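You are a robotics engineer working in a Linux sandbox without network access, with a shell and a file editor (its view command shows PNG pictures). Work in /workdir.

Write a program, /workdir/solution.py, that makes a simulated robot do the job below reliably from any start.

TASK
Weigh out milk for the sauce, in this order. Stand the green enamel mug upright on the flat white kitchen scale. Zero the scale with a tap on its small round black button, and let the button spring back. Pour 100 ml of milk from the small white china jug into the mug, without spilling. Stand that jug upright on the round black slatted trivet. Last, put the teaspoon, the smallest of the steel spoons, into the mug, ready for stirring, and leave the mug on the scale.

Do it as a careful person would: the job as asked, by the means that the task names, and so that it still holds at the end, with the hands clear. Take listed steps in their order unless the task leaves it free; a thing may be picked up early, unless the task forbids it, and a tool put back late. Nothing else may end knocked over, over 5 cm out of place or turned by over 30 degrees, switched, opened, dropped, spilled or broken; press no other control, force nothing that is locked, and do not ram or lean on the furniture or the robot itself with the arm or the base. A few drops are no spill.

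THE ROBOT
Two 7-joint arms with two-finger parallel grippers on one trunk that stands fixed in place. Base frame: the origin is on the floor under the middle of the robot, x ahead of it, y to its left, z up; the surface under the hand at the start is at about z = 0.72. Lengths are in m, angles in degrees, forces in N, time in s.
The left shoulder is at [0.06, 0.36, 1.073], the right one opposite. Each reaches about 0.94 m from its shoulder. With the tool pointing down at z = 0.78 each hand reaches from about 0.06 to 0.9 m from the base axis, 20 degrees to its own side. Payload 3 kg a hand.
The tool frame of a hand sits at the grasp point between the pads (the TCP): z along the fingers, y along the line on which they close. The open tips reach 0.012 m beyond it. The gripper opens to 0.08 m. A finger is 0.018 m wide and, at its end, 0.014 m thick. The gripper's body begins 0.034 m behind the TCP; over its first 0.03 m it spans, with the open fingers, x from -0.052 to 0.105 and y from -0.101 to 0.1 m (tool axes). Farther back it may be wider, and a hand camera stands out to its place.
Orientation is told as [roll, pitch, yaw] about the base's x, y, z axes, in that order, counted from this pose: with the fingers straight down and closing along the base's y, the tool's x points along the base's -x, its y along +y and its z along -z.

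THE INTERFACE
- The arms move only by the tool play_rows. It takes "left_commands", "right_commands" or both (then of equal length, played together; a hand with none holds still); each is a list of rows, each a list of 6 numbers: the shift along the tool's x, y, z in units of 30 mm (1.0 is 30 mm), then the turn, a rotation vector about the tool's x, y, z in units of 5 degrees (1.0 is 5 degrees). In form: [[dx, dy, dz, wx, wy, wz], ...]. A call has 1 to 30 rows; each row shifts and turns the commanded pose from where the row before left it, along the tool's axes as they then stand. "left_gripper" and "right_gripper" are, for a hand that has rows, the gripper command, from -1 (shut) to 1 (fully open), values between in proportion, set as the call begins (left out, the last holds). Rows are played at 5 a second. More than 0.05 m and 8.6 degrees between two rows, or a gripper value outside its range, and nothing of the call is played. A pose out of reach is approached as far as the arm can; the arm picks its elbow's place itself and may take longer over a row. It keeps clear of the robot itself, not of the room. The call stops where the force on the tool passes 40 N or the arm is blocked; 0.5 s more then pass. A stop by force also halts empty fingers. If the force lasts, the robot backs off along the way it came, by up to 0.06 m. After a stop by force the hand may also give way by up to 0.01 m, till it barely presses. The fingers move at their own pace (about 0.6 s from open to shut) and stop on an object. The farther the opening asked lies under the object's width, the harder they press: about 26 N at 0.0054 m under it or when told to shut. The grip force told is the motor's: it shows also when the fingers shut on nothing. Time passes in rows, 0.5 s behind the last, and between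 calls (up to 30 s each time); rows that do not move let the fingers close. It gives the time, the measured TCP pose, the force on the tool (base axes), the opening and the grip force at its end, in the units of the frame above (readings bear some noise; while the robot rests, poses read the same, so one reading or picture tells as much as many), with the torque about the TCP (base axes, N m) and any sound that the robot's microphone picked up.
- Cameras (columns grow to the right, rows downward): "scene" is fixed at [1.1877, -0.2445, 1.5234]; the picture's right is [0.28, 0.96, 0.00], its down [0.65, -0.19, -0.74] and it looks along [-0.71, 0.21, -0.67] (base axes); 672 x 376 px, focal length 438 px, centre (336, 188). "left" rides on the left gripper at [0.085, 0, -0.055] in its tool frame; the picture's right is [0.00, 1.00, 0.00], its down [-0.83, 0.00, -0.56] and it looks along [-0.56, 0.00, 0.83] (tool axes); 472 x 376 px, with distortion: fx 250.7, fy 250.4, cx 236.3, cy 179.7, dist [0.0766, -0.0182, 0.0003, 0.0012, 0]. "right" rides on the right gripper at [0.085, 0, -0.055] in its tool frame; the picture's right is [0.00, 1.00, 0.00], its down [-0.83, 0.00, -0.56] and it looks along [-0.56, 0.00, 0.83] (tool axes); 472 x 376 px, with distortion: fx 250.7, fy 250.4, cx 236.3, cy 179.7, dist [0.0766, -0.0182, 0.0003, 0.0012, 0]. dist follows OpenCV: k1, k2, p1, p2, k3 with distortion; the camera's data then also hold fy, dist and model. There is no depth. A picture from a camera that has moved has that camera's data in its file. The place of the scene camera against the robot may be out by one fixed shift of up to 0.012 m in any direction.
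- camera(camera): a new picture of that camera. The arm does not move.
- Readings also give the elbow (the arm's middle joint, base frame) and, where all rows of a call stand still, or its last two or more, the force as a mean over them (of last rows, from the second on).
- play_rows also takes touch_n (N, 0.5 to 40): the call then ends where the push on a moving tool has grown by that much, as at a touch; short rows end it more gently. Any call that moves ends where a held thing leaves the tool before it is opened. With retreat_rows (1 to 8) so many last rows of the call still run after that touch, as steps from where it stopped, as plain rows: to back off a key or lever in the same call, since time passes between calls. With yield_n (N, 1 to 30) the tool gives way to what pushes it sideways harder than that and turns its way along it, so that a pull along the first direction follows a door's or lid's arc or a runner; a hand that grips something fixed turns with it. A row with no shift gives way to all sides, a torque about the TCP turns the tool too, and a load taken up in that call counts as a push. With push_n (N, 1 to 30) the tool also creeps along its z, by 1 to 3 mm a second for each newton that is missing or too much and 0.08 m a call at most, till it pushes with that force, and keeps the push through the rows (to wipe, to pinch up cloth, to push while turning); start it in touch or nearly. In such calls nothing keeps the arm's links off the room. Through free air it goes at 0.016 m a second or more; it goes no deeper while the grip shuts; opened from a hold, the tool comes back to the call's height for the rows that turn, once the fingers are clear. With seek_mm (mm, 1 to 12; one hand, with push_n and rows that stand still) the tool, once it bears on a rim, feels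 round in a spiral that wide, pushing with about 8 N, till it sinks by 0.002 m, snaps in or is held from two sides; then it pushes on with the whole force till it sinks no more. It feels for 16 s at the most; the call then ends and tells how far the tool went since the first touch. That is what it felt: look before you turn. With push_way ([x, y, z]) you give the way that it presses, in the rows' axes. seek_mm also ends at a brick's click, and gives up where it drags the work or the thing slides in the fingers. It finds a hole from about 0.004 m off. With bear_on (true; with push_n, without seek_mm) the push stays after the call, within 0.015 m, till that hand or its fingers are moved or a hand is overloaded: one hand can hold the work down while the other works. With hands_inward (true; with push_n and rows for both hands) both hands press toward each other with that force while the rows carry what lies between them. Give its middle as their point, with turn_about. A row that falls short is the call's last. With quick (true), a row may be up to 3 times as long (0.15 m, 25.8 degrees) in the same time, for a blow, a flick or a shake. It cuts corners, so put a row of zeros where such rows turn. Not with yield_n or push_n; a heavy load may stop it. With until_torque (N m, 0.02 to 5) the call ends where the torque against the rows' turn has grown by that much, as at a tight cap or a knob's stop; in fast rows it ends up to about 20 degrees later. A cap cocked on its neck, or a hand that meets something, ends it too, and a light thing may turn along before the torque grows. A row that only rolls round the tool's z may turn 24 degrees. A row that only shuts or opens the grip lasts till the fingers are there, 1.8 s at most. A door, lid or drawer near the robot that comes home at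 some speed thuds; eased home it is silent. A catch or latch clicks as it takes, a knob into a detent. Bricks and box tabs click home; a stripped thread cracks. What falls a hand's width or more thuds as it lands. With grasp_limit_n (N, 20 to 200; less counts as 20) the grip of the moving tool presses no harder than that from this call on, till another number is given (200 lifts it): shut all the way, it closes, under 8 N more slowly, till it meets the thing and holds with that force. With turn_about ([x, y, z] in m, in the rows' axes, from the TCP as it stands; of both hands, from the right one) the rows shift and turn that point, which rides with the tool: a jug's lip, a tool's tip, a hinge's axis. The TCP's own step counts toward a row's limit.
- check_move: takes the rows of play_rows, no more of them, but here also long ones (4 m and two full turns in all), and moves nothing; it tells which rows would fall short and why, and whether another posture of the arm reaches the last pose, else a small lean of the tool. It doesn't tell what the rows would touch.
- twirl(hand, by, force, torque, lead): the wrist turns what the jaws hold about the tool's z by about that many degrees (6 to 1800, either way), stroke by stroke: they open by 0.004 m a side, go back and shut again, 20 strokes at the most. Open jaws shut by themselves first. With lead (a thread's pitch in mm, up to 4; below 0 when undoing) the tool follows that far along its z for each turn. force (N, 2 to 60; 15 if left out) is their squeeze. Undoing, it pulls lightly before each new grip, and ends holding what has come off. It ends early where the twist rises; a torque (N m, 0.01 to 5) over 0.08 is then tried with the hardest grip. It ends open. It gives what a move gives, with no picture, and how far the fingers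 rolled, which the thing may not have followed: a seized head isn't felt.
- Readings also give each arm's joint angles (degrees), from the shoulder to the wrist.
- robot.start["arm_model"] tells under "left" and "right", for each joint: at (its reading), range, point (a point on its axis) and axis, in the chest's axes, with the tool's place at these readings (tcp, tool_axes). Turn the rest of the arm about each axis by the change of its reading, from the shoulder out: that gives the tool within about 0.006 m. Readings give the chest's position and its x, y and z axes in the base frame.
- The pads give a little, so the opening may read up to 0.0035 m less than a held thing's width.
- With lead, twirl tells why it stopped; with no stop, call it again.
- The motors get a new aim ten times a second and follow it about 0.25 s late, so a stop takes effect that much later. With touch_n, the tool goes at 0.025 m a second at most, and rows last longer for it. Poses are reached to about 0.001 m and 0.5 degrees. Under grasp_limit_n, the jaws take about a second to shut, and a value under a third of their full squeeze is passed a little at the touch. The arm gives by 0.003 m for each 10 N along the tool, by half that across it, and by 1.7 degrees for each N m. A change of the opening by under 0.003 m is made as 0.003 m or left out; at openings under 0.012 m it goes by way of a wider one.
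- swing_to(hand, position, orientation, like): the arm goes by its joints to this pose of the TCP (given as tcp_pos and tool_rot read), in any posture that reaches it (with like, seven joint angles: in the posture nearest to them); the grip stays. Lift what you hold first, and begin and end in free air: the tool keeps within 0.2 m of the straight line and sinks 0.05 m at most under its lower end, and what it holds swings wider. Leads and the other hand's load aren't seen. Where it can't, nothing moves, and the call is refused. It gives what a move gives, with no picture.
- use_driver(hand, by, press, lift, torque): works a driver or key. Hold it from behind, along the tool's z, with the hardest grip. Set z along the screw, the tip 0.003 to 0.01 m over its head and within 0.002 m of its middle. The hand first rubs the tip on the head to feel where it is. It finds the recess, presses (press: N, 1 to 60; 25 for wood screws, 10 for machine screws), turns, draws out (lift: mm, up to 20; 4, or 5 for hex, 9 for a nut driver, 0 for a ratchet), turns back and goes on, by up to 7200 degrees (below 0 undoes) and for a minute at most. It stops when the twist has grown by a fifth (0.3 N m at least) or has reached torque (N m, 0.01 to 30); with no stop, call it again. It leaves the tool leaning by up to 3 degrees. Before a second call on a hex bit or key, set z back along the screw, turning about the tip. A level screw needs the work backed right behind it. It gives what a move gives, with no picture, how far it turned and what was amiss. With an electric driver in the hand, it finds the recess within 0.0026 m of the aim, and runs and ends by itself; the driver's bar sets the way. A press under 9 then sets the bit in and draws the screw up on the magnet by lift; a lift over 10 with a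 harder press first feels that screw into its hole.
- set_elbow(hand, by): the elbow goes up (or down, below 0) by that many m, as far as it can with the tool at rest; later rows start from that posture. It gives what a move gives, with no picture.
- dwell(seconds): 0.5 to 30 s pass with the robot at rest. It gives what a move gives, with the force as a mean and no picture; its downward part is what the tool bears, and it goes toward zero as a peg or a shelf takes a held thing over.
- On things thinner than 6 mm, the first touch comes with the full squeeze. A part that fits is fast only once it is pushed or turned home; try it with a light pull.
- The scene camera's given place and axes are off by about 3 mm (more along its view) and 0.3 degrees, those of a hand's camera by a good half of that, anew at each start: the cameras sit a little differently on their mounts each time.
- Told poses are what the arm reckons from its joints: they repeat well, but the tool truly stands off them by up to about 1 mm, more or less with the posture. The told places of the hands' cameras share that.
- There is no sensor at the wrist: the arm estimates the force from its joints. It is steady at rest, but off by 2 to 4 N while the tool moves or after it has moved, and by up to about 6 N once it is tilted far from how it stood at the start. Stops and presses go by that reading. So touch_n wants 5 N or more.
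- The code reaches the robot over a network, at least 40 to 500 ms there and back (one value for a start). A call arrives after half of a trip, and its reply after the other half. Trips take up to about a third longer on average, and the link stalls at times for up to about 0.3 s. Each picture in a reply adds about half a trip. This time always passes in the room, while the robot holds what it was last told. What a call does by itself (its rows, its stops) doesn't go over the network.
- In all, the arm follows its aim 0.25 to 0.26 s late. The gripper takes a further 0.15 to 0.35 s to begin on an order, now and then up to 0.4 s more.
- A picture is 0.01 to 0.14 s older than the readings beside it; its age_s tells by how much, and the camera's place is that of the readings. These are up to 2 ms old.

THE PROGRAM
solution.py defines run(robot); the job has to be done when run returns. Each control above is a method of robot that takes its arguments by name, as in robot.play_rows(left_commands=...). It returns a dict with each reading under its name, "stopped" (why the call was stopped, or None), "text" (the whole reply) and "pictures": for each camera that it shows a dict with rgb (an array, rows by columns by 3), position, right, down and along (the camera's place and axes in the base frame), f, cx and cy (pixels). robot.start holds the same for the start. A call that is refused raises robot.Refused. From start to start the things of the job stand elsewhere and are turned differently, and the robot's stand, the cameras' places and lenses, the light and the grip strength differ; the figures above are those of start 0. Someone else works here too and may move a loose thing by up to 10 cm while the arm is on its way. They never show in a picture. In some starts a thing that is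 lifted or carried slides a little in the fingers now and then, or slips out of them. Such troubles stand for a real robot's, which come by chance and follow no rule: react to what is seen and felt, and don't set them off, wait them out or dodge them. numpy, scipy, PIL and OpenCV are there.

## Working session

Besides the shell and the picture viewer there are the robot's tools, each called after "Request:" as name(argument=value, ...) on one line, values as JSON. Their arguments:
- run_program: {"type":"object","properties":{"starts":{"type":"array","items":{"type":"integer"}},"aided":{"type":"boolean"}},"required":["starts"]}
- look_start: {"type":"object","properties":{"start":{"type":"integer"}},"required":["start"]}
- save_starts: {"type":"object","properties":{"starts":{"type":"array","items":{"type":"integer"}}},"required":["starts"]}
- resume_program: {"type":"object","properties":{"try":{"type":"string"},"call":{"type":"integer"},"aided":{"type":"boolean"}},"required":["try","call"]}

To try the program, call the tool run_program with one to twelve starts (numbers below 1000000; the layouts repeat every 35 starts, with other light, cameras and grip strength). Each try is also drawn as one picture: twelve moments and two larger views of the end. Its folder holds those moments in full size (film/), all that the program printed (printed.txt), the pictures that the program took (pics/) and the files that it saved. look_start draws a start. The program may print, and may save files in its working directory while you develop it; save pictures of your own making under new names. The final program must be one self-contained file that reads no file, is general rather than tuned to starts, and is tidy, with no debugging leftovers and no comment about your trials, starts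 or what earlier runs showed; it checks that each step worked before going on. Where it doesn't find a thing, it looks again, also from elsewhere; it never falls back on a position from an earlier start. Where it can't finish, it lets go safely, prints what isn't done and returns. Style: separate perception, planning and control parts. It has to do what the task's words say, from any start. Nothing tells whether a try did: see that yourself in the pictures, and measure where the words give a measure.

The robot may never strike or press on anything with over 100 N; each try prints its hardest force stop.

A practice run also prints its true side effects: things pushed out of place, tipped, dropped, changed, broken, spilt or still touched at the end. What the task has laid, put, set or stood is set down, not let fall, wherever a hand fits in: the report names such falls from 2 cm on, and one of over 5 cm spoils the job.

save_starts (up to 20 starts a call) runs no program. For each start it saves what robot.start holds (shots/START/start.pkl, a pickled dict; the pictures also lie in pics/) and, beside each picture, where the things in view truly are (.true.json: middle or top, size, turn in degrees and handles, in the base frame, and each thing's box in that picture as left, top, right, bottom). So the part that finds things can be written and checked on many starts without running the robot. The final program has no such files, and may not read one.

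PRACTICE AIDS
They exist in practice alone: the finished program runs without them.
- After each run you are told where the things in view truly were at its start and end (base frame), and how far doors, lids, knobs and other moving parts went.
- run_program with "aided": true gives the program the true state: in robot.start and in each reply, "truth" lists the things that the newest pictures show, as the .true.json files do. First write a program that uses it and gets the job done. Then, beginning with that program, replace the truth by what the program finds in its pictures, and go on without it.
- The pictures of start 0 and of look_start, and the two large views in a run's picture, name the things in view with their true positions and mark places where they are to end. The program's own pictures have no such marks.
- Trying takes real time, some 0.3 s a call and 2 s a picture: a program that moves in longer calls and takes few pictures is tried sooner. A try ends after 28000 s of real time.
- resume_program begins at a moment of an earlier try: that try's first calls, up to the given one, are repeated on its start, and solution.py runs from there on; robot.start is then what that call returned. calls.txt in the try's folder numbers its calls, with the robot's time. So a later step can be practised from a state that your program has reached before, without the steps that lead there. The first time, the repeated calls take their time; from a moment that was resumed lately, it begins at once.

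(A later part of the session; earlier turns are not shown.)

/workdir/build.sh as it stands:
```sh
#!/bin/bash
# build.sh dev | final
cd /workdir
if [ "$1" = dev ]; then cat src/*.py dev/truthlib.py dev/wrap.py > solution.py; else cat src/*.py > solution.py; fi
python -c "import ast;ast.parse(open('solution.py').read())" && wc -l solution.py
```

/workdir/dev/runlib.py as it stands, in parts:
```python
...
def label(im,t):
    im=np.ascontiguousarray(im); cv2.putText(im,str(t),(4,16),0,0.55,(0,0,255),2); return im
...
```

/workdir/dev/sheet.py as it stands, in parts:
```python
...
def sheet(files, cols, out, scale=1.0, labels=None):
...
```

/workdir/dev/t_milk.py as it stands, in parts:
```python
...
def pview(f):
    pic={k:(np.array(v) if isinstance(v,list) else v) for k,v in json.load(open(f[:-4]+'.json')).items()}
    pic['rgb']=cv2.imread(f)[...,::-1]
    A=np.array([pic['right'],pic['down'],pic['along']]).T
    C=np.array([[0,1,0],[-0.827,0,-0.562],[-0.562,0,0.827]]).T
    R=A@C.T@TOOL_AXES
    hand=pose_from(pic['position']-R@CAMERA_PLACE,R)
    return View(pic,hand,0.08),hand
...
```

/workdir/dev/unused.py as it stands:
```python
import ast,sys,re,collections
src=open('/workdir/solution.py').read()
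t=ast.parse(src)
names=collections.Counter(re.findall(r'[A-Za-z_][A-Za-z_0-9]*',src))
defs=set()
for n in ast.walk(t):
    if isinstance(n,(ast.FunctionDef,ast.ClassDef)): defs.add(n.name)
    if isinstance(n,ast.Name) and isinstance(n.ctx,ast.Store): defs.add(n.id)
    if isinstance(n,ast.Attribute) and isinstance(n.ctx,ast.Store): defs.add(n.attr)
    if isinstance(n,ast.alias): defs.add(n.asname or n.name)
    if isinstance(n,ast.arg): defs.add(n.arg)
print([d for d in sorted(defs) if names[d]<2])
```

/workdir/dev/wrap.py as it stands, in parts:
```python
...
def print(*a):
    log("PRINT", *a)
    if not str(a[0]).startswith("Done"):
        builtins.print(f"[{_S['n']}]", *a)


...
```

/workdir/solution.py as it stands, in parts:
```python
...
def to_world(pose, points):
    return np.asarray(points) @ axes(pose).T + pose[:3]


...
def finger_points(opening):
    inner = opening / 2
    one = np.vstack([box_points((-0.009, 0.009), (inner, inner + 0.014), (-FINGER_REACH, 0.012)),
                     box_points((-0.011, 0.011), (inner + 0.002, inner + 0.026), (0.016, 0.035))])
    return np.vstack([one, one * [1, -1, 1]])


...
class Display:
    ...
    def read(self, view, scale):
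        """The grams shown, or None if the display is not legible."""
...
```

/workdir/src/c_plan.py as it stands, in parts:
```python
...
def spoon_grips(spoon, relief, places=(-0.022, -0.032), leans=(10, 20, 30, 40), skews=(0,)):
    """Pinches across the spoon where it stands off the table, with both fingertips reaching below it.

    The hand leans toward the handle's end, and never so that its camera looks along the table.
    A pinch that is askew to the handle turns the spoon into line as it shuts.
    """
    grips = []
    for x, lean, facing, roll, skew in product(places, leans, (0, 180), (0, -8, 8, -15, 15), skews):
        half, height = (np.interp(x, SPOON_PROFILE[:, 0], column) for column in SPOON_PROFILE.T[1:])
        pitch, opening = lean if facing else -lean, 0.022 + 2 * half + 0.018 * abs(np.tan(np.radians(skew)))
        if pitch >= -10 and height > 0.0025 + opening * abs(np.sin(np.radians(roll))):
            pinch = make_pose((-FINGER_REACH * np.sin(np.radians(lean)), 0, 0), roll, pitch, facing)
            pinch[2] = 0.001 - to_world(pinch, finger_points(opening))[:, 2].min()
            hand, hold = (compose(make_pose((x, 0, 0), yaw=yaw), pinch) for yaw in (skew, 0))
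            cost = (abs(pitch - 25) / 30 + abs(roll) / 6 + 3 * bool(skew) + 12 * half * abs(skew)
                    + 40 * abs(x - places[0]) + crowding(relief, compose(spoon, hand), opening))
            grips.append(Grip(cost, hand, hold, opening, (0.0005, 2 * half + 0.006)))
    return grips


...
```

Request:
resume_program(try="041_start1022", call=193)

```text
start 1022: the program ran to its end; ended at 371 s after 4 calls; force stops 0; side effects: teaspoon is still touched; picture: runs/044_start1022/film.png
truly, at the start (base frame, m): enamel mug middle [0.262, 0.084, 0.76], turned 88.0 degrees; kitchen scale pan top [0.643, 0.145, 0.738], turned -90.0 degrees; kitchen scale tare button middle [0.539, 0.09, 0.739], slid to -0.0 (shut 0.0, open 0.002); milk jug middle [0.355, -0.067, 0.77], turned 80.0 degrees; trivet top [0.356, -0.38, 0.738], turned 114.0 degrees; teaspoon middle [0.436, 0.289, 0.727], turned -10.0 degrees; mortar middle [0.725, -0.075, 0.765], turned 180.0 degrees; groundnut bowl middle [0.575, -0.05, 0.754], turned 180.0 degrees; salt dish middle [0.685, -0.22, 0.743], turned 180.0 degrees; bowl of boiled managu middle [0.655, -0.4, 0.76], turned 180.0 degrees; ladle middle [0.66, 0.4, 0.764], turned 180.0 degrees; serving spoon middle [0.66, 0.3, 0.731], turned 180.0 degrees; kitchen scale middle [0.625, 0.145, 0.729], turned -90.0 degrees; pestle middle [0.775, 0.13, 0.739], turned -85.0 degrees
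truly, at the end (base frame, m): enamel mug middle [0.63, 0.158, 0.778], turned 119.0 degrees; kitchen scale pan top [0.643, 0.145, 0.738], turned -90.0 degrees; kitchen scale tare button middle [0.539, 0.09, 0.739], slid to -0.0 (shut 0.0, open 0.002); milk jug middle [0.355, -0.361, 0.788], turned 90.0 degrees; teaspoon middle [0.436, 0.29, 0.747], turned -10.0 degrees; serving spoon middle [0.66, 0.3, 0.731], turned 180.0 degrees; ladle middle [0.66, 0.4, 0.764], turned 180.0 degrees; kitchen scale middle [0.625, 0.145, 0.729], turned -90.0 degrees; groundnut bowl middle [0.575, -0.05, 0.754], turned 180.0 degrees; pestle middle [0.775, 0.13, 0.739], turned -85.0 degrees
truly, parts that move: kitchen scale tare button slides from 0 (shut) to 2 (open) mm: -0 at the start, -0 to -0 on the way, -0 at the end; dial turns from 0 (shut) to 355 (open) degrees: 0 at the start, 0 to 0 on the way, 0 at the end; front left ring knob turns from 0 (shut) to 160 (open) degrees: 0 at the start, 0 to 0 on the way, 0 at the end
start [0.4101, 0.2928, 0.7738, -8.1, 20.0, 170.1] 0.0288 [0.8, 1.0, 0.5] 0.1 None
True
down [0.4099, 0.2928, 0.7385, -8.0, 20.0, 170.2] 0.0288 [0.3, -1.6, 4.0] 0.7 None
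shut [0.4099, 0.2928, 0.7373, -8.1, 20.0, 170.2] 0.0064 [0.7, 1.1, 2.1] 31.9 None
lift [0.4099, 0.293, 0.7573, -8.0, 20.0, 170.2] 0.0064 [0.2, -0.8, -1.1] 31.7 None
```

```bash
cd /workdir && ./build.sh final && cmp solution.py dev/final_v2.py
```

```text
1931 solution.py
```

```bash
cd /workdir && python - <<'EOF'
import sys,glob
sys.path.insert(0,'dev')
p='src/c_plan.py'; s=open(p).read()
old="            pinch[2] = 0.001 - to_world(pinch, finger_points(opening))[:, 2].min()\n"
new="            pinch[2] = (-0.001 if roll else 0.001) - to_world(pinch, finger_points(opening))[:, 2].min()\n"
assert s.count(old)==1; s=s.replace(old,new)
old='''    A pinch that is askew to the handle turns the spoon into line as it shuts.
'''
new='''    A pinch that is askew to the handle turns the spoon into line as it shuts. A rolled hand
    touches the table lightly with its lower finger, so that it sinks as that finger comes in.
'''
assert s.count(old)==1; s=s.replace(old,new); open(p,'w').write(s)
fs=sorted(glob.glob('src/*.py'))
for f in fs:
    t=open(f).read().strip('\n')+'\n'
    open(f,'w').write(t+('' if f==fs[-1] else '\n\n'))
EOF
./build.sh final; diff dev/final_v2.py solution.py; awk 'length>120' solution.py; python dev/unused.py; grep -nE "[[:space:]]+$" solution.py | head -3; cp solution.py dev/final_v3.py
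```

```text
1933 solution.py
822a823
> 
1215c1216,1217
<     A pinch that is askew to the handle turns the spoon into line as it shuts.
---
>     A pinch that is askew to the handle turns the spoon into line as it shuts. A rolled hand
>     touches the table lightly with its lower finger, so that it sinks as that finger comes in.
1223c1225
<             pinch[2] = 0.001 - to_world(pinch, finger_points(opening))[:, 2].min()
---
>             pinch[2] = (-0.001 if roll else 0.001) - to_world(pinch, finger_points(opening))[:, 2].min()
1312d1313
< 
1420a1422
> 
[]
```

Request:
run_program(starts=[1057,1052,1024,1025,1026,1027,1028,1029,1030,1031,1032,1033], aided=false)

```text
start 1057: the program ran to its end; ended at 611 s after 324 calls; force stops 0; side effects: none; picture: runs/045_start1057/film.png
truly, at the start (base frame, m): enamel mug middle [0.261, 0.084, 0.76], turned 88.0 degrees; kitchen scale pan top [0.643, 0.145, 0.738], turned -90.0 degrees; kitchen scale tare button middle [0.539, 0.09, 0.739], slid to -0.0 (shut 0.0, open 0.002); milk jug middle [0.355, -0.067, 0.77], turned 80.0 degrees; trivet top [0.356, -0.38, 0.738], turned 114.0 degrees; teaspoon middle [0.436, 0.289, 0.727], turned -10.0 degrees; ladle middle [0.66, 0.4, 0.764], turned 180.0 degrees; serving spoon middle [0.66, 0.3, 0.731], turned 180.0 degrees; kitchen scale middle [0.625, 0.145, 0.729], turned -90.0 degrees; groundnut bowl middle [0.575, -0.05, 0.754], turned 180.0 degrees; utensil crock middle [0.9, 0.27, 0.8], turned 180.0 degrees; pestle middle [0.775, 0.13, 0.739], turned -85.0 degrees; salt dish middle [0.685, -0.22, 0.743], turned 180.0 degrees; mortar middle [0.725, -0.075, 0.765], turned 180.0 degrees; bowl of boiled managu middle [0.655, -0.4, 0.76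], turned 180.0 degrees; trivet middle [0.356, -0.38, 0.729], turned 114.0 degrees
truly, at the end (base frame, m): enamel mug middle [0.62, 0.157, 0.778], turned 124.0 degrees; kitchen scale pan top [0.643, 0.145, 0.738], turned -90.0 degrees; kitchen scale tare button middle [0.539, 0.09, 0.739], slid to -0.0 (shut 0.0, open 0.002); milk jug middle [0.353, -0.362, 0.788], turned 90.0 degrees; trivet top [0.356, -0.38, 0.738], turned 114.0 degrees; teaspoon middle [0.619, 0.159, 0.796], turned -60.0 degrees; trivet middle [0.356, -0.38, 0.729], turned 114.0 degrees; ladle middle [0.66, 0.4, 0.764], turned 180.0 degrees
truly, parts that move: kitchen scale tare button slides from 0 (shut) to 2 (open) mm: -0 at the start, -0 to -0 on the way, -0 at the end; dial turns from 0 (shut) to 355 (open) degrees: 0 at the start, 0 to 0 on the way, 0 at the end; front left ring knob turns from 0 (shut) to 160 (open) degrees: 0 at the start, 0 to 0 on the way, 0 at the end
Done: stand the mug on the scale
Done: zero the scale
Done: pour 100 ml of milk
Done: stand the jug on the trivet
Trying again: the spoon is not in view.
Trying again: the spoon slipped out.
Trying again: the spoon slipped out.
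Trying again: the spoon slipped out.
Done: put the teaspoon into the mug
Done: see that all is in place

start 1052: the program ran to its end; ended at 390 s after 262 calls; force stops 0; side effects: none; picture: runs/045_start1052/film.png
truly, at the start (base frame, m): enamel mug middle [0.412, 0.072, 0.76], turned 117.0 degrees; kitchen scale pan top [0.743, 0.145, 0.738], turned -90.0 degrees; kitchen scale tare button middle [0.639, 0.09, 0.739], slid to -0.0 (shut 0.0, open 0.002); milk jug middle [0.367, -0.09, 0.77], turned -114.0 degrees; trivet top [0.447, -0.326, 0.738], turned 138.0 degrees; teaspoon middle [0.399, 0.33, 0.727], turned 122.0 degrees; ladle middle [0.76, 0.4, 0.764], turned 180.0 degrees; serving spoon middle [0.76, 0.3, 0.731], turned 180.0 degrees; kitchen scale middle [0.725, 0.145, 0.729], turned -90.0 degrees; groundnut bowl middle [0.675, -0.05, 0.754], turned 180.0 degrees; trivet middle [0.447, -0.326, 0.729], turned 138.0 degrees; salt dish middle [0.785, -0.22, 0.743], turned 180.0 degrees; bowl of boiled managu middle [0.755, -0.4, 0.76], turned 180.0 degrees; pestle middle [0.875, 0.13, 0.739], turned -85.0 degrees; mortar middle [0.825, -0.075, 0.765], turned 180.0 degrees
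truly, at the end (base frame, m): enamel mug middle [0.73, 0.157, 0.778], turned 119.0 degrees; kitchen scale pan top [0.743, 0.145, 0.738], turned -90.0 degrees; kitchen scale tare button middle [0.639, 0.09, 0.739], slid to -0.0 (shut 0.0, open 0.002); milk jug middle [0.462, -0.326, 0.788], turned 0.0 degrees; teaspoon middle [0.744, 0.13, 0.794], turned 120.0 degrees; trivet middle [0.447, -0.326, 0.729], turned 138.0 degrees
truly, parts that move: kitchen scale tare button slides from 0 (shut) to 2 (open) mm: -0 at the start, -0 to -0 on the way, -0 at the end; dial turns from 0 (shut) to 355 (open) degrees: 0 at the start, 0 to 0 on the way, 0 at the end; front left ring knob turns from 0 (shut) to 160 (open) degrees: 0 at the start, 0 to 0 on the way, 0 at the end
Done: stand the mug on the scale
Done: zero the scale
Done: pour 100 ml of milk
Done: stand the jug on the trivet
Done: put the teaspoon into the mug
Done: see that all is in place

start 1024: the program ran to its end; ended at 357 s after 215 calls; force stops 0; side effects: none; picture: runs/045_start1024/film.png
truly, at the start (base frame, m): enamel mug middle [0.426, -0.058, 0.76], turned 77.0 degrees; kitchen scale pan top [0.743, 0.045, 0.738], turned -90.0 degrees; kitchen scale tare button middle [0.639, -0.01, 0.739], slid to -0.0 (shut 0.0, open 0.002); milk jug middle [0.462, -0.18, 0.77], turned 180.0 degrees; trivet top [0.391, -0.339, 0.738], turned -84.0 degrees; teaspoon middle [0.38, 0.344, 0.727], turned 127.0 degrees; ladle middle [0.76, 0.3, 0.764], turned 180.0 degrees; serving spoon middle [0.76, 0.2, 0.731], turned 180.0 degrees; trivet middle [0.391, -0.339, 0.729], turned -84.0 degrees; kitchen scale middle [0.725, 0.045, 0.729], turned -90.0 degrees; groundnut bowl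 middle [0.675, -0.15, 0.754], turned 180.0 degrees; bowl of boiled managu middle [0.755, -0.5, 0.76], turned 180.0 degrees; salt dish middle [0.785, -0.32, 0.743], turned 180.0 degrees
truly, at the end (base frame, m): enamel mug middle [0.729, 0.059, 0.778], turned 120.0 degrees; kitchen scale pan top [0.743, 0.045, 0.738], turned -90.0 degrees; kitchen scale tare button middle [0.639, -0.01, 0.739], slid to -0.0 (shut 0.0, open 0.002); milk jug middle [0.405, -0.344, 0.788], turned -29.0 degrees; teaspoon middle [0.745, 0.032, 0.795], turned 120.0 degrees; trivet middle [0.391, -0.339, 0.729], turned -84.0 degrees
truly, parts that move: kitchen scale tare button slides from 0 (shut) to 2 (open) mm: -0 at the start, -0 to -0 on the way, -0 at the end; dial turns from 0 (shut) to 355 (open) degrees: 0 at the start, 0 to 0 on the way, 0 at the end
Done: stand the mug on the scale
Done: zero the scale
Done: pour 100 ml of milk
Done: stand the jug on the trivet
Done: put the teaspoon into the mug
Done: see that all is in place

start 1025: the program ran to its end; ended at 400 s after 215 calls; force stops 0; side effects: none; picture: runs/045_start1025/film.png
truly, at the start (base frame, m): enamel mug middle [0.412, 0.151, 0.76], turned -144.0 degrees; kitchen scale pan top [0.643, 0.145, 0.738], turned -90.0 degrees; kitchen scale tare button middle [0.539, 0.09, 0.739], slid to -0.0 (shut 0.0, open 0.002); milk jug middle [0.407, -0.053, 0.77], turned 129.0 degrees; trivet top [0.401, -0.274, 0.738], turned 136.0 degrees; teaspoon middle [0.338, 0.5, 0.727], turned 119.0 degrees; groundnut bowl middle [0.575, -0.05, 0.754], turned 180.0 degrees; mortar middle [0.725, -0.075, 0.765], turned 180.0 degrees; salt dish middle [0.685, -0.22, 0.743], turned 180.0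 degrees; ladle middle [0.66, 0.4, 0.764], turned 180.0 degrees; trivet middle [0.401, -0.274, 0.729], turned 136.0 degrees; bowl of boiled managu middle [0.655, -0.4, 0.76], turned 180.0 degrees; serving spoon middle [0.66, 0.3, 0.731], turned 180.0 degrees
truly, at the end (base frame, m): enamel mug middle [0.626, 0.157, 0.778], turned 119.0 degrees; kitchen scale pan top [0.643, 0.145, 0.738], turned -90.0 degrees; kitchen scale tare button middle [0.539, 0.09, 0.739], slid to -0.0 (shut 0.0, open 0.002); milk jug middle [0.418, -0.278, 0.788], turned 0.0 degrees; teaspoon middle [0.64, 0.16, 0.795], turned -118.0 degrees; trivet middle [0.401, -0.274, 0.729], turned 136.0 degrees; ladle middle [0.66, 0.4, 0.764], turned 180.0 degrees
truly, parts that move: kitchen scale tare button slides from 0 (shut) to 2 (open) mm: -0 at the start, -0 to -0 on the way, -0 at the end; dial turns from 0 (shut) to 355 (open) degrees: 0 at the start, 0 to 0 on the way, 0 at the end
Trying again: the mug is not where it was.
Done: stand the mug on the scale
Done: zero the scale
Done: pour 100 ml of milk
Done: stand the jug on the trivet
Done: put the teaspoon into the mug
Done: see that all is in place

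start 1026: the program ran to its end; ended at 349 s after 188 calls; force stops 0; side effects: none; picture: runs/045_start1026/film.png
truly, at the start (base frame, m): enamel mug middle [0.307, 0.062, 0.76], turned -26.0 degrees; kitchen scale pan top [0.643, 0.095, 0.738], turned -90.0 degrees; kitchen scale tare button middle [0.539, 0.04, 0.739], slid to -0.0 (shut 0.0, open 0.002); milk jug middle [0.283, -0.307, 0.77], turned 79.0 degrees; trivet top [0.44, -0.31, 0.738], turned 180.0 degrees; teaspoon middle [0.418, 0.213, 0.727], turned -58.0 degrees; serving spoon middle [0.66, 0.25, 0.731], turned 180.0 degrees; kitchen scale middle [0.625, 0.095, 0.729], turned -90.0 degrees; ladle middle [0.66, 0.35, 0.764], turned 180.0 degrees; pestle middle [0.775, 0.08, 0.739], turned -85.0 degrees; groundnut bowl middle [0.575, -0.1, 0.754], turned 180.0 degrees; utensil crock middle [0.9, 0.22, 0.8], turned 180.0 degrees; mortar middle [0.725, -0.125, 0.765], turned 180.0 degrees; salt dish middle [0.685, -0.27, 0.743], turned 180.0 degrees; trivet middle [0.44, -0.31, 0.729], turned 180.0 degrees; bowl of boiled managu middle [0.655, -0.45, 0.76], turned 180.0 degrees
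truly, at the end (base frame, m): enamel mug middle [0.63, 0.109, 0.778], turned 116.0 degrees; kitchen scale pan top [0.643, 0.095, 0.738], turned -90.0 degrees; kitchen scale tare button middle [0.539, 0.04, 0.739], slid to -0.0 (shut 0.0, open 0.002); milk jug middle [0.456, -0.309, 0.788], turned 0.0 degrees; teaspoon middle [0.627, 0.109, 0.795], turned -61.0 degrees; trivet middle [0.44, -0.31, 0.729], turned 180.0 degrees
truly, parts that move: kitchen scale tare button slides from 0 (shut) to 2 (open) mm: -0 at the start, -0 to -0 on the way, -0 at the end; dial turns from 0 (shut) to 355 (open) degrees: 0 at the start, 0 to 0 on the way, 0 at the end
Done: stand the mug on the scale
Done: zero the scale
Done: pour 100 ml of milk
Done: stand the jug on the trivet
Done: put the teaspoon into the mug
Done: see that all is in place

start 1027: the program ran to its end; ended at 544 s after 319 calls; force stops 0; side effects: none; picture: runs/045_start1027/film.png
truly, at the start (base frame, m): enamel mug middle [0.392, 0.177, 0.76], turned 156.0 degrees; kitchen scale pan top [0.693, 0.095, 0.738], turned -90.0 degrees; kitchen scale tare button middle [0.589, 0.04, 0.739], slid to -0.0 (shut 0.0, open 0.002); milk jug middle [0.389, 0.015, 0.77], turned 42.0 degrees; trivet top [0.397, -0.405, 0.738], turned 99.0 degrees; teaspoon middle [0.426, 0.4, 0.727], turned -5.0 degrees; ladle middle [0.71, 0.35, 0.764], turned 180.0 degrees; serving spoon middle [0.71, 0.25, 0.731], turned 180.0 degrees; groundnut bowl middle [0.625, -0.1, 0.754], turned 180.0 degrees; mortar middle [0.775, -0.125, 0.765], turned 180.0 degrees; salt dish middle [0.735, -0.27, 0.743], turned 180.0 degrees
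truly, at the end (base frame, m): enamel mug middle [0.68, 0.106, 0.778], turned 116.0 degrees; kitchen scale pan top [0.693, 0.095, 0.738], turned -90.0 degrees; kitchen scale tare button middle [0.589, 0.04, 0.739], slid to -0.0 (shut 0.0, open 0.002); milk jug middle [0.41, -0.411, 0.788], turned -30.0 degrees; trivet top [0.397, -0.405, 0.738], turned 99.0 degrees; teaspoon middle [0.688, 0.107, 0.794], turned -101.0 degrees; trivet middle [0.397, -0.405, 0.729], turned 99.0 degrees
truly, parts that move: kitchen scale tare button slides from 0 (shut) to 2 (open) mm: -0 at the start, -0 to -0 on the way, -0 at the end; dial turns from 0 (shut) to 355 (open) degrees: 0 at the start, 0 to 0 on the way, 0 at the end; front left ring knob turns from 0 (shut) to 160 (open) degrees: 0 at the start, 0 to 0 on the way, 0 at the end
Done: stand the mug on the scale
Done: zero the scale
Trying again: the jug has to be taken anew.
Trying again: the jug has slid in the fingers.
Done: pour 100 ml of milk
Done: stand the jug on the trivet
Trying again: the spoon is not where it was.
Done: put the teaspoon into the mug
Done: see that all is in place

start 1028: the program ran to its end; ended at 103 s after 30 calls; force stops 0; side effects: none; picture: runs/045_start1028/film.png
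truly, at the start (base frame, m): enamel mug middle [0.424, 0.352, 0.76], turned -174.0 degrees; kitchen scale pan top [0.643, 0.145, 0.738], turned -90.0 degrees; kitchen scale tare button middle [0.539, 0.09, 0.739], slid to -0.0 (shut 0.0, open 0.002); milk jug middle [0.56, -0.231, 0.77], turned 179.0 degrees; trivet top [0.375, -0.261, 0.738], turned 168.0 degrees; teaspoon middle [0.396, 0.122, 0.727], turned 130.0 degrees; ladle middle [0.66, 0.4, 0.764], turned 180.0 degrees; serving spoon middle [0.66, 0.3, 0.731], turned 180.0 degrees; mortar middle [0.725, -0.075, 0.765], turned 180.0 degrees; groundnut bowl middle [0.575, -0.05, 0.754], turned 180.0 degrees; salt dish middle [0.685, -0.22, 0.743], turned 180.0 degrees; kitchen scale middle [0.625, 0.145, 0.729], turned -90.0 degrees; bowl of boiled managu middle [0.655, -0.4, 0.76], turned 180.0 degrees
truly, at the end (base frame, m): enamel mug middle [0.424, 0.352, 0.76], turned -174.0 degrees; kitchen scale pan top [0.643, 0.145, 0.738], turned -90.0 degrees; kitchen scale tare button middle [0.539, 0.09, 0.739], slid to -0.0 (shut 0.0, open 0.002); milk jug middle [0.56, -0.231, 0.77], turned 179.0 degrees; trivet top [0.375, -0.261, 0.738], turned 168.0 degrees; teaspoon middle [0.396, 0.122, 0.727], turned 130.0 degrees; trivet middle [0.375, -0.261, 0.729], turned 168.0 degrees; ladle middle [0.66, 0.4, 0.764], turned 180.0 degrees
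truly, parts that move: kitchen scale tare button slides from 0 (shut) to 2 (open) mm: -0 at the start, -0 to -0 on the way, -0 at the end; front left ring knob turns from 0 (shut) to 160 (open) degrees: 0 at the start, 0 to 0 on the way, 0 at the end; back left ring knob turns from 0 (shut) to 160 (open) degrees: 0 at the start, 0 to 0 on the way, 0 at the end
Stopped: cannot find the mug. Not done: stand the mug on the scale; zero the scale; pour 100 ml of milk; stand the jug on the trivet; put the teaspoon into the mug; see that all is in place.

start 1029: the program ran to its end; ended at 494 s after 241 calls; force stops 0; side effects: none; picture: runs/045_start1029/film.png
truly, at the start (base frame, m): enamel mug middle [0.293, 0.13, 0.76], turned 148.0 degrees; kitchen scale pan top [0.643, 0.195, 0.738], turned -90.0 degrees; kitchen scale tare button middle [0.539, 0.14, 0.739], slid to -0.0 (shut 0.0, open 0.002); milk jug middle [0.376, -0.157, 0.77], turned -107.0 degrees; trivet top [0.4, -0.387, 0.738], turned 39.0 degrees; teaspoon middle [0.389, 0.412, 0.727], turned -137.0 degrees; serving spoon middle [0.66, 0.35, 0.731], turned 180.0 degrees; ladle middle [0.66, 0.45, 0.764], turned 180.0 degrees; kitchen scale middle [0.625, 0.195, 0.729], turned -90.0 degrees; salt dish middle [0.685, -0.17, 0.743], turned 180.0 degrees; groundnut bowl middle [0.575, 0.0, 0.754], turned 180.0 degrees; mortar middle [0.725, -0.025, 0.765], turned 180.0 degrees; bowl of boiled managu middle [0.655, -0.35, 0.76], turned 180.0 degrees; pestle middle [0.775, 0.18, 0.739], turned -85.0 degrees; trivet middle [0.4, -0.387, 0.729], turned 39.0 degrees; lid middle [0.835, -0.415, 0.823], turned -100.0 degrees
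truly, at the end (base frame, m): enamel mug middle [0.63, 0.205, 0.778], turned 115.0 degrees; kitchen scale pan top [0.643, 0.195, 0.738], turned -90.0 degrees; kitchen scale tare button middle [0.539, 0.14, 0.739], slid to -0.0 (shut 0.0, open 0.002); milk jug middle [0.397, -0.403, 0.788], turned -89.0 degrees; teaspoon middle [0.648, 0.202, 0.795], turned -140.0 degrees; trivet middle [0.4, -0.387, 0.729], turned 39.0 degrees; ladle middle [0.66, 0.45, 0.764], turned 180.0 degrees
truly, parts that move: kitchen scale tare button slides from 0 (shut) to 2 (open) mm: -0 at the start, -0 to -0 on the way, -0 at the end; front left ring knob turns from 0 (shut) to 160 (open) degrees: 0 at the start, 0 to 0 on the way, 0 at the end; dial turns from 0 (shut) to 355 (open) degrees: 0 at the start, 0 to 0 on the way, 0 at the end
Done: stand the mug on the scale
Trying again: the mug is not where it was.
Done: zero the scale
Done: pour 100 ml of milk
Done: stand the jug on the trivet
Done: put the teaspoon into the mug
Done: see that all is in place

start 1030: the program ran to its end; ended at 519 s after 254 calls; force stops 0; side effects: none; picture: runs/045_start1030/film.png
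truly, at the start (base frame, m): enamel mug middle [0.348, 0.216, 0.76], turned -93.0 degrees; kitchen scale pan top [0.693, 0.195, 0.738], turned -90.0 degrees; kitchen scale tare button middle [0.589, 0.14, 0.739], slid to -0.0 (shut 0.0, open 0.002); milk jug middle [0.372, -0.246, 0.77], turned -76.0 degrees; trivet top [0.484, -0.43, 0.738], turned 7.0 degrees; teaspoon middle [0.326, 0.473, 0.727], turned 82.0 degrees; groundnut bowl middle [0.625, 0.0, 0.754], turned 180.0 degrees; ladle middle [0.71, 0.45, 0.764], turned 180.0 degrees; mortar middle [0.775, -0.025, 0.765], turned 180.0 degrees; salt dish middle [0.735, -0.17, 0.743], turned 180.0 degrees; serving spoon middle [0.71, 0.35, 0.731], turned 180.0 degrees; bowl of boiled managu middle [0.705, -0.35, 0.76], turned 180.0 degrees
truly, at the end (base frame, m): enamel mug middle [0.679, 0.208, 0.778], turned 120.0 degrees; kitchen scale pan top [0.693, 0.195, 0.738], turned -90.0 degrees; kitchen scale tare button middle [0.589, 0.14, 0.739], slid to -0.0 (shut 0.0, open 0.002); milk jug middle [0.499, -0.428, 0.788], turned 0.0 degrees; teaspoon middle [0.673, 0.184, 0.795], turned 39.0 degrees; trivet middle [0.484, -0.43, 0.729], turned 7.0 degrees
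truly, parts that move: kitchen scale tare button slides from 0 (shut) to 2 (open) mm: -0 at the start, -0 to -0 on the way, -0 at the end; dial turns from 0 (shut) to 355 (open) degrees: 0 at the start, 0 to 0 on the way, 0 at the end; back left ring knob turns from 0 (shut) to 160 (open) degrees: 0 at the start, 0 to 0 on the way, 0 at the end; front left ring knob turns from 0 (shut) to 160 (open) degrees: 0 at the start, 0 to 0 on the way, 0 at the end
Trying again: the mug is not where it was.
Done: stand the mug on the scale
Done: zero the scale
Done: pour 100 ml of milk
Done: stand the jug on the trivet
Trying again: the spoon slipped out.
Done: put the teaspoon into the mug
Done: see that all is in place

start 1031: the program ran to its end; ended at 344 s after 195 calls; force stops 0; side effects: none; picture: runs/045_start1031/film.png
truly, at the start (base frame, m): enamel mug middle [0.499, 0.316, 0.76], turned 90.0 degrees; kitchen scale pan top [0.693, 0.095, 0.738], turned -90.0 degrees; kitchen scale tare button middle [0.589, 0.04, 0.739], slid to -0.0 (shut 0.0, open 0.002); milk jug middle [0.295, -0.074, 0.77], turned 92.0 degrees; trivet top [0.432, -0.394, 0.738], turned -179.0 degrees; teaspoon middle [0.368, 0.289, 0.727], turned -83.0 degrees; groundnut bowl middle [0.625, -0.1, 0.754], turned 180.0 degrees; mortar middle [0.775, -0.125, 0.765], turned 180.0 degrees; salt dish middle [0.735, -0.27, 0.743], turned 180.0 degrees; kitchen scale middle [0.675, 0.095, 0.729], turned -90.0 degrees; ladle middle [0.71, 0.35, 0.764], turned 180.0 degrees
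truly, at the end (base frame, m): enamel mug middle [0.679, 0.109, 0.778], turned 119.0 degrees; kitchen scale pan top [0.693, 0.095, 0.738], turned -90.0 degrees; kitchen scale tare button middle [0.589, 0.04, 0.739], slid to -0.0 (shut 0.0, open 0.002); milk jug middle [0.447, -0.384, 0.788], turned 29.0 degrees; trivet top [0.432, -0.394, 0.738], turned -179.0 degrees; teaspoon middle [0.682, 0.084, 0.794], turned 80.0 degrees; trivet middle [0.432, -0.394, 0.729], turned -179.0 degrees
truly, parts that move: kitchen scale tare button slides from 0 (shut) to 2 (open) mm: -0 at the start, -0 to -0 on the way, -0 at the end; dial turns from 0 (shut) to 355 (open) degrees: 0 at the start, 0 to 0 on the way, 0 at the end; front left ring knob turns from 0 (shut) to 160 (open) degrees: 0 at the start, 0 to 0 on the way, 0 at the end
Done: stand the mug on the scale
Done: zero the scale
Done: pour 100 ml of milk
Done: stand the jug on the trivet
Done: put the teaspoon into the mug
Done: see that all is in place

start 1032: the program ran to its end; ended at 414 s after 223 calls; force stops 0; side effects: none; picture: runs/045_start1032/film.png
truly, at the start (base frame, m): enamel mug middle [0.378, 0.078, 0.76], turned -83.0 degrees; kitchen scale pan top [0.643, 0.095, 0.738], turned -90.0 degrees; kitchen scale tare button middle [0.539, 0.04, 0.739], slid to -0.0 (shut 0.0, open 0.002); milk jug middle [0.347, -0.165, 0.77], turned 80.0 degrees; trivet top [0.408, -0.505, 0.738], turned -70.0 degrees; teaspoon middle [0.375, 0.417, 0.727], turned -7.0 degrees; ladle middle [0.66, 0.35, 0.764], turned 180.0 degrees; groundnut bowl middle [0.575, -0.1, 0.754], turned 180.0 degrees; serving spoon middle [0.66, 0.25, 0.731], turned 180.0 degrees; mortar middle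 [0.725, -0.125, 0.765], turned 180.0 degrees; salt dish middle [0.685, -0.27, 0.743], turned 180.0 degrees; kitchen scale middle [0.625, 0.095, 0.729], turned -90.0 degrees; bowl of boiled managu middle [0.655, -0.45, 0.76], turned 180.0 degrees; pestle middle [0.775, 0.08, 0.739], turned -85.0 degrees; utensil crock middle [0.9, 0.22, 0.8], turned 180.0 degrees
truly, at the end (base frame, m): enamel mug middle [0.652, 0.12, 0.778], turned 123.0 degrees; kitchen scale pan top [0.643, 0.095, 0.738], turned -90.0 degrees; kitchen scale tare button middle [0.539, 0.04, 0.739], slid to -0.0 (shut 0.0, open 0.002); milk jug middle [0.419, -0.495, 0.788], turned 30.0 degrees; trivet top [0.408, -0.505, 0.738], turned -70.0 degrees; teaspoon middle [0.613, 0.075, 0.798], turned -140.0 degrees; trivet middle [0.408, -0.505, 0.729], turned -70.0 degrees
truly, parts that move: kitchen scale tare button slides from 0 (shut) to 2 (open) mm: -0 at the start, -0 to -0 on the way, -0 at the end; dial turns from 0 (shut) to 355 (open) degrees: 0 at the start, 0 to 0 on the way, 0 at the end; front left ring knob turns from 0 (shut) to 160 (open) degrees: 0 at the start, 0 to 0 on the way, 0 at the end
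Done: stand the mug on the scale
Done: zero the scale
Done: pour 100 ml of milk
Done: stand the jug on the trivet
Trying again: the mug is not where it was.
Done: put the teaspoon into the mug
Done: see that all is in place

start 1033: the program ran to its end; ended at 511 s after 222 calls; force stops 0; side effects: none; picture: runs/045_start1033/film.png
truly, at the start (base frame, m): enamel mug middle [0.335, 0.111, 0.76], turned 10.0 degrees; kitchen scale pan top [0.693, 0.145, 0.738], turned -90.0 degrees; kitchen scale tare button middle [0.589, 0.09, 0.739], slid to -0.0 (shut 0.0, open 0.002); milk jug middle [0.438, -0.024, 0.77], turned 116.0 degrees; trivet top [0.393, -0.294, 0.738], turned -39.0 degrees; teaspoon middle [0.385, 0.442, 0.727], turned -26.0 degrees; ladle middle [0.71, 0.4, 0.764], turned 180.0 degrees; serving spoon middle [0.71, 0.3, 0.731], turned 180.0 degrees; groundnut bowl middle [0.625, -0.05, 0.754], turned 180.0 degrees; mortar middle [0.775, -0.075, 0.765], turned 180.0 degrees; salt dish middle [0.735, -0.22, 0.743], turned 180.0 degrees; kitchen scale middle [0.675, 0.145, 0.729], turned -90.0 degrees
truly, at the end (base frame, m): enamel mug middle [0.681, 0.161, 0.778], turned 116.0 degrees; kitchen scale pan top [0.693, 0.145, 0.738], turned -90.0 degrees; kitchen scale tare button middle [0.589, 0.09, 0.739], slid to -0.0 (shut 0.0, open 0.002); milk jug middle [0.398, -0.27, 0.788], turned 0.0 degrees; trivet top [0.393, -0.294, 0.738], turned -39.0 degrees; teaspoon middle [0.682, 0.163, 0.795], turned -83.0 degrees; trivet middle [0.393, -0.294, 0.729], turned -39.0 degrees
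truly, parts that move: kitchen scale tare button slides from 0 (shut) to 2 (open) mm: -0 at the start, -0 to -0 on the way, -0 at the end; dial turns from 0 (shut) to 355 (open) degrees: 0 at the start, 0 to 0 on the way, 0 at the end
Done: stand the mug on the scale
Done: zero the scale
Done: pour 100 ml of milk
Done: stand the jug on the trivet
Trying again: the spoon is not where it was.
Done: put the teaspoon into the mug
Done: see that all is in place
```

```bash
cd /workdir/dev && cat > v_pics.py <<'EOF'
"""v_pics.py run first last out: sheet of a try's pictures."""
from t_milk import *
run,a,b=sys.argv[1],int(sys.argv[2]),int(sys.argv[3])
ims=[]
for f in sorted(glob.glob(f'/workdir/runs/{run}/pics/*.png')):
    n=int(os.path.basename(f).split('_')[0])
    if a<=n<=b and 'scene' not in f:
        v,h=pview(f); print(os.path.basename(f),np.round(h,3))
        ims.append(label(cv2.imread(f),os.path.basename(f)))
sheet(ims,4,f'/workdir/view/{sys.argv[4]}.png')
EOF
OMP_NUM_THREADS=1 python v_pics.py 045_start1028 0 99 b; ls ../runs/045_start1032/pics | tail -24 | tr '\n' ' '; OMP_NUM_THREADS=1 python t_milk.py 045_
```

```text
000_left.png [ 0.485  0.36   1.063  0.046 -0.067  0.066]
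000_right.png [ 0.63  -0.153  1.111  0.052 -0.133  0.097]
002_left.png [  0.36    0.451   1.131 -19.871  13.704   0.301]
004_right.png [ 0.359 -0.45   1.129 20.211 13.798 -0.064]
005_left.png [  0.36    0.45    1.13  -19.817  13.794   0.29 ]
006_right.png [ 0.359 -0.45   1.129 20.176 13.822 -0.058]
009_left.png [ 0.449  0.14   1.061  5.847 22.208 -0.377]
013_right.png [ 0.449 -0.139  1.057 -5.978 22.057  0.338]
017_left.png [ 0.56   0.279  1.019 -0.099 30.196 -0.228]
021_right.png [ 0.559 -0.279  1.018 -0.391 30.135  0.049]
025_left.png [ 0.421  0.46   1.02   0.073 38.087  0.027]
028_right.png [ 0.42  -0.459  1.019 -0.364 38.081  0.124]
033_left.png [  0.379   0.16    1.02   -0.015  40.273 -29.966]
037_right.png [ 0.379 -0.16   1.018 -0.075 40.263 29.998]
191_right.json 191_right.png 198_left.json 198_left.png 203_left.json 203_left.png 205_left.json 205_left.png 219_left.json 219_left.png 223_left.json 223_left.png 225_left.json 225_left.png 233_left.json 233_left.png 241_left.json 241_left.png 245_left.json 245_left.png 250_left.json 250_left.png 255_right.json 255_right.png 045_start1024 [0, 140, 0, 2, 10, 21, 34, 48, 66, 80, 89, 96, 99, 101, 102, 126]
045_start1025 [0, 140, 0, 2, 10, 21, 34, 48, 64, 79, 90, 95, 99, 101, 125]
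045_start1026 [140, 0, 3, 13, 24, 37, 50, 65, 82, 91, 96, 100, 101, 126]
045_start1027 [140, 0, 2, 9, 19, 32, 45, 60, 75, 87, 93, 97, 100, 102, 103, 127]
045_start1028 []
045_start1029 [140, 0, 4, 15, 27, 42, 56, 71, 87, 94, 98, 101, 126]
045_start1030 [0, 140, 0, 2, 10, 21, 34, 48, 63, 80, 90, 96, 100, 101, 102, 126]
045_start1031 [0, 140, 0, 3, 12, 23, 36, 50, 65, 81, 90, 96, 99, 100, 102, 127]
045_start1032 [0, 140, 0, 2, 10, 22, 35, 50, 64, 81, 89, 95, 98, 100, 101, 103, 127]
045_start1033 [140, 0, 5, 16, 28, 42, 58, 73, 88, 96, 100, 101, 102, 103, 128]
045_start1052 [140, 0, 2, 11, 22, 34, 49, 63, 32, 34, 37, 87, 89, 95, 100, 102, 126]
045_start1057 [140, 0, 2, 10, 21, 32, 46, 62, 78, 89, 94, 97, 99, 101, 102, 126]
```

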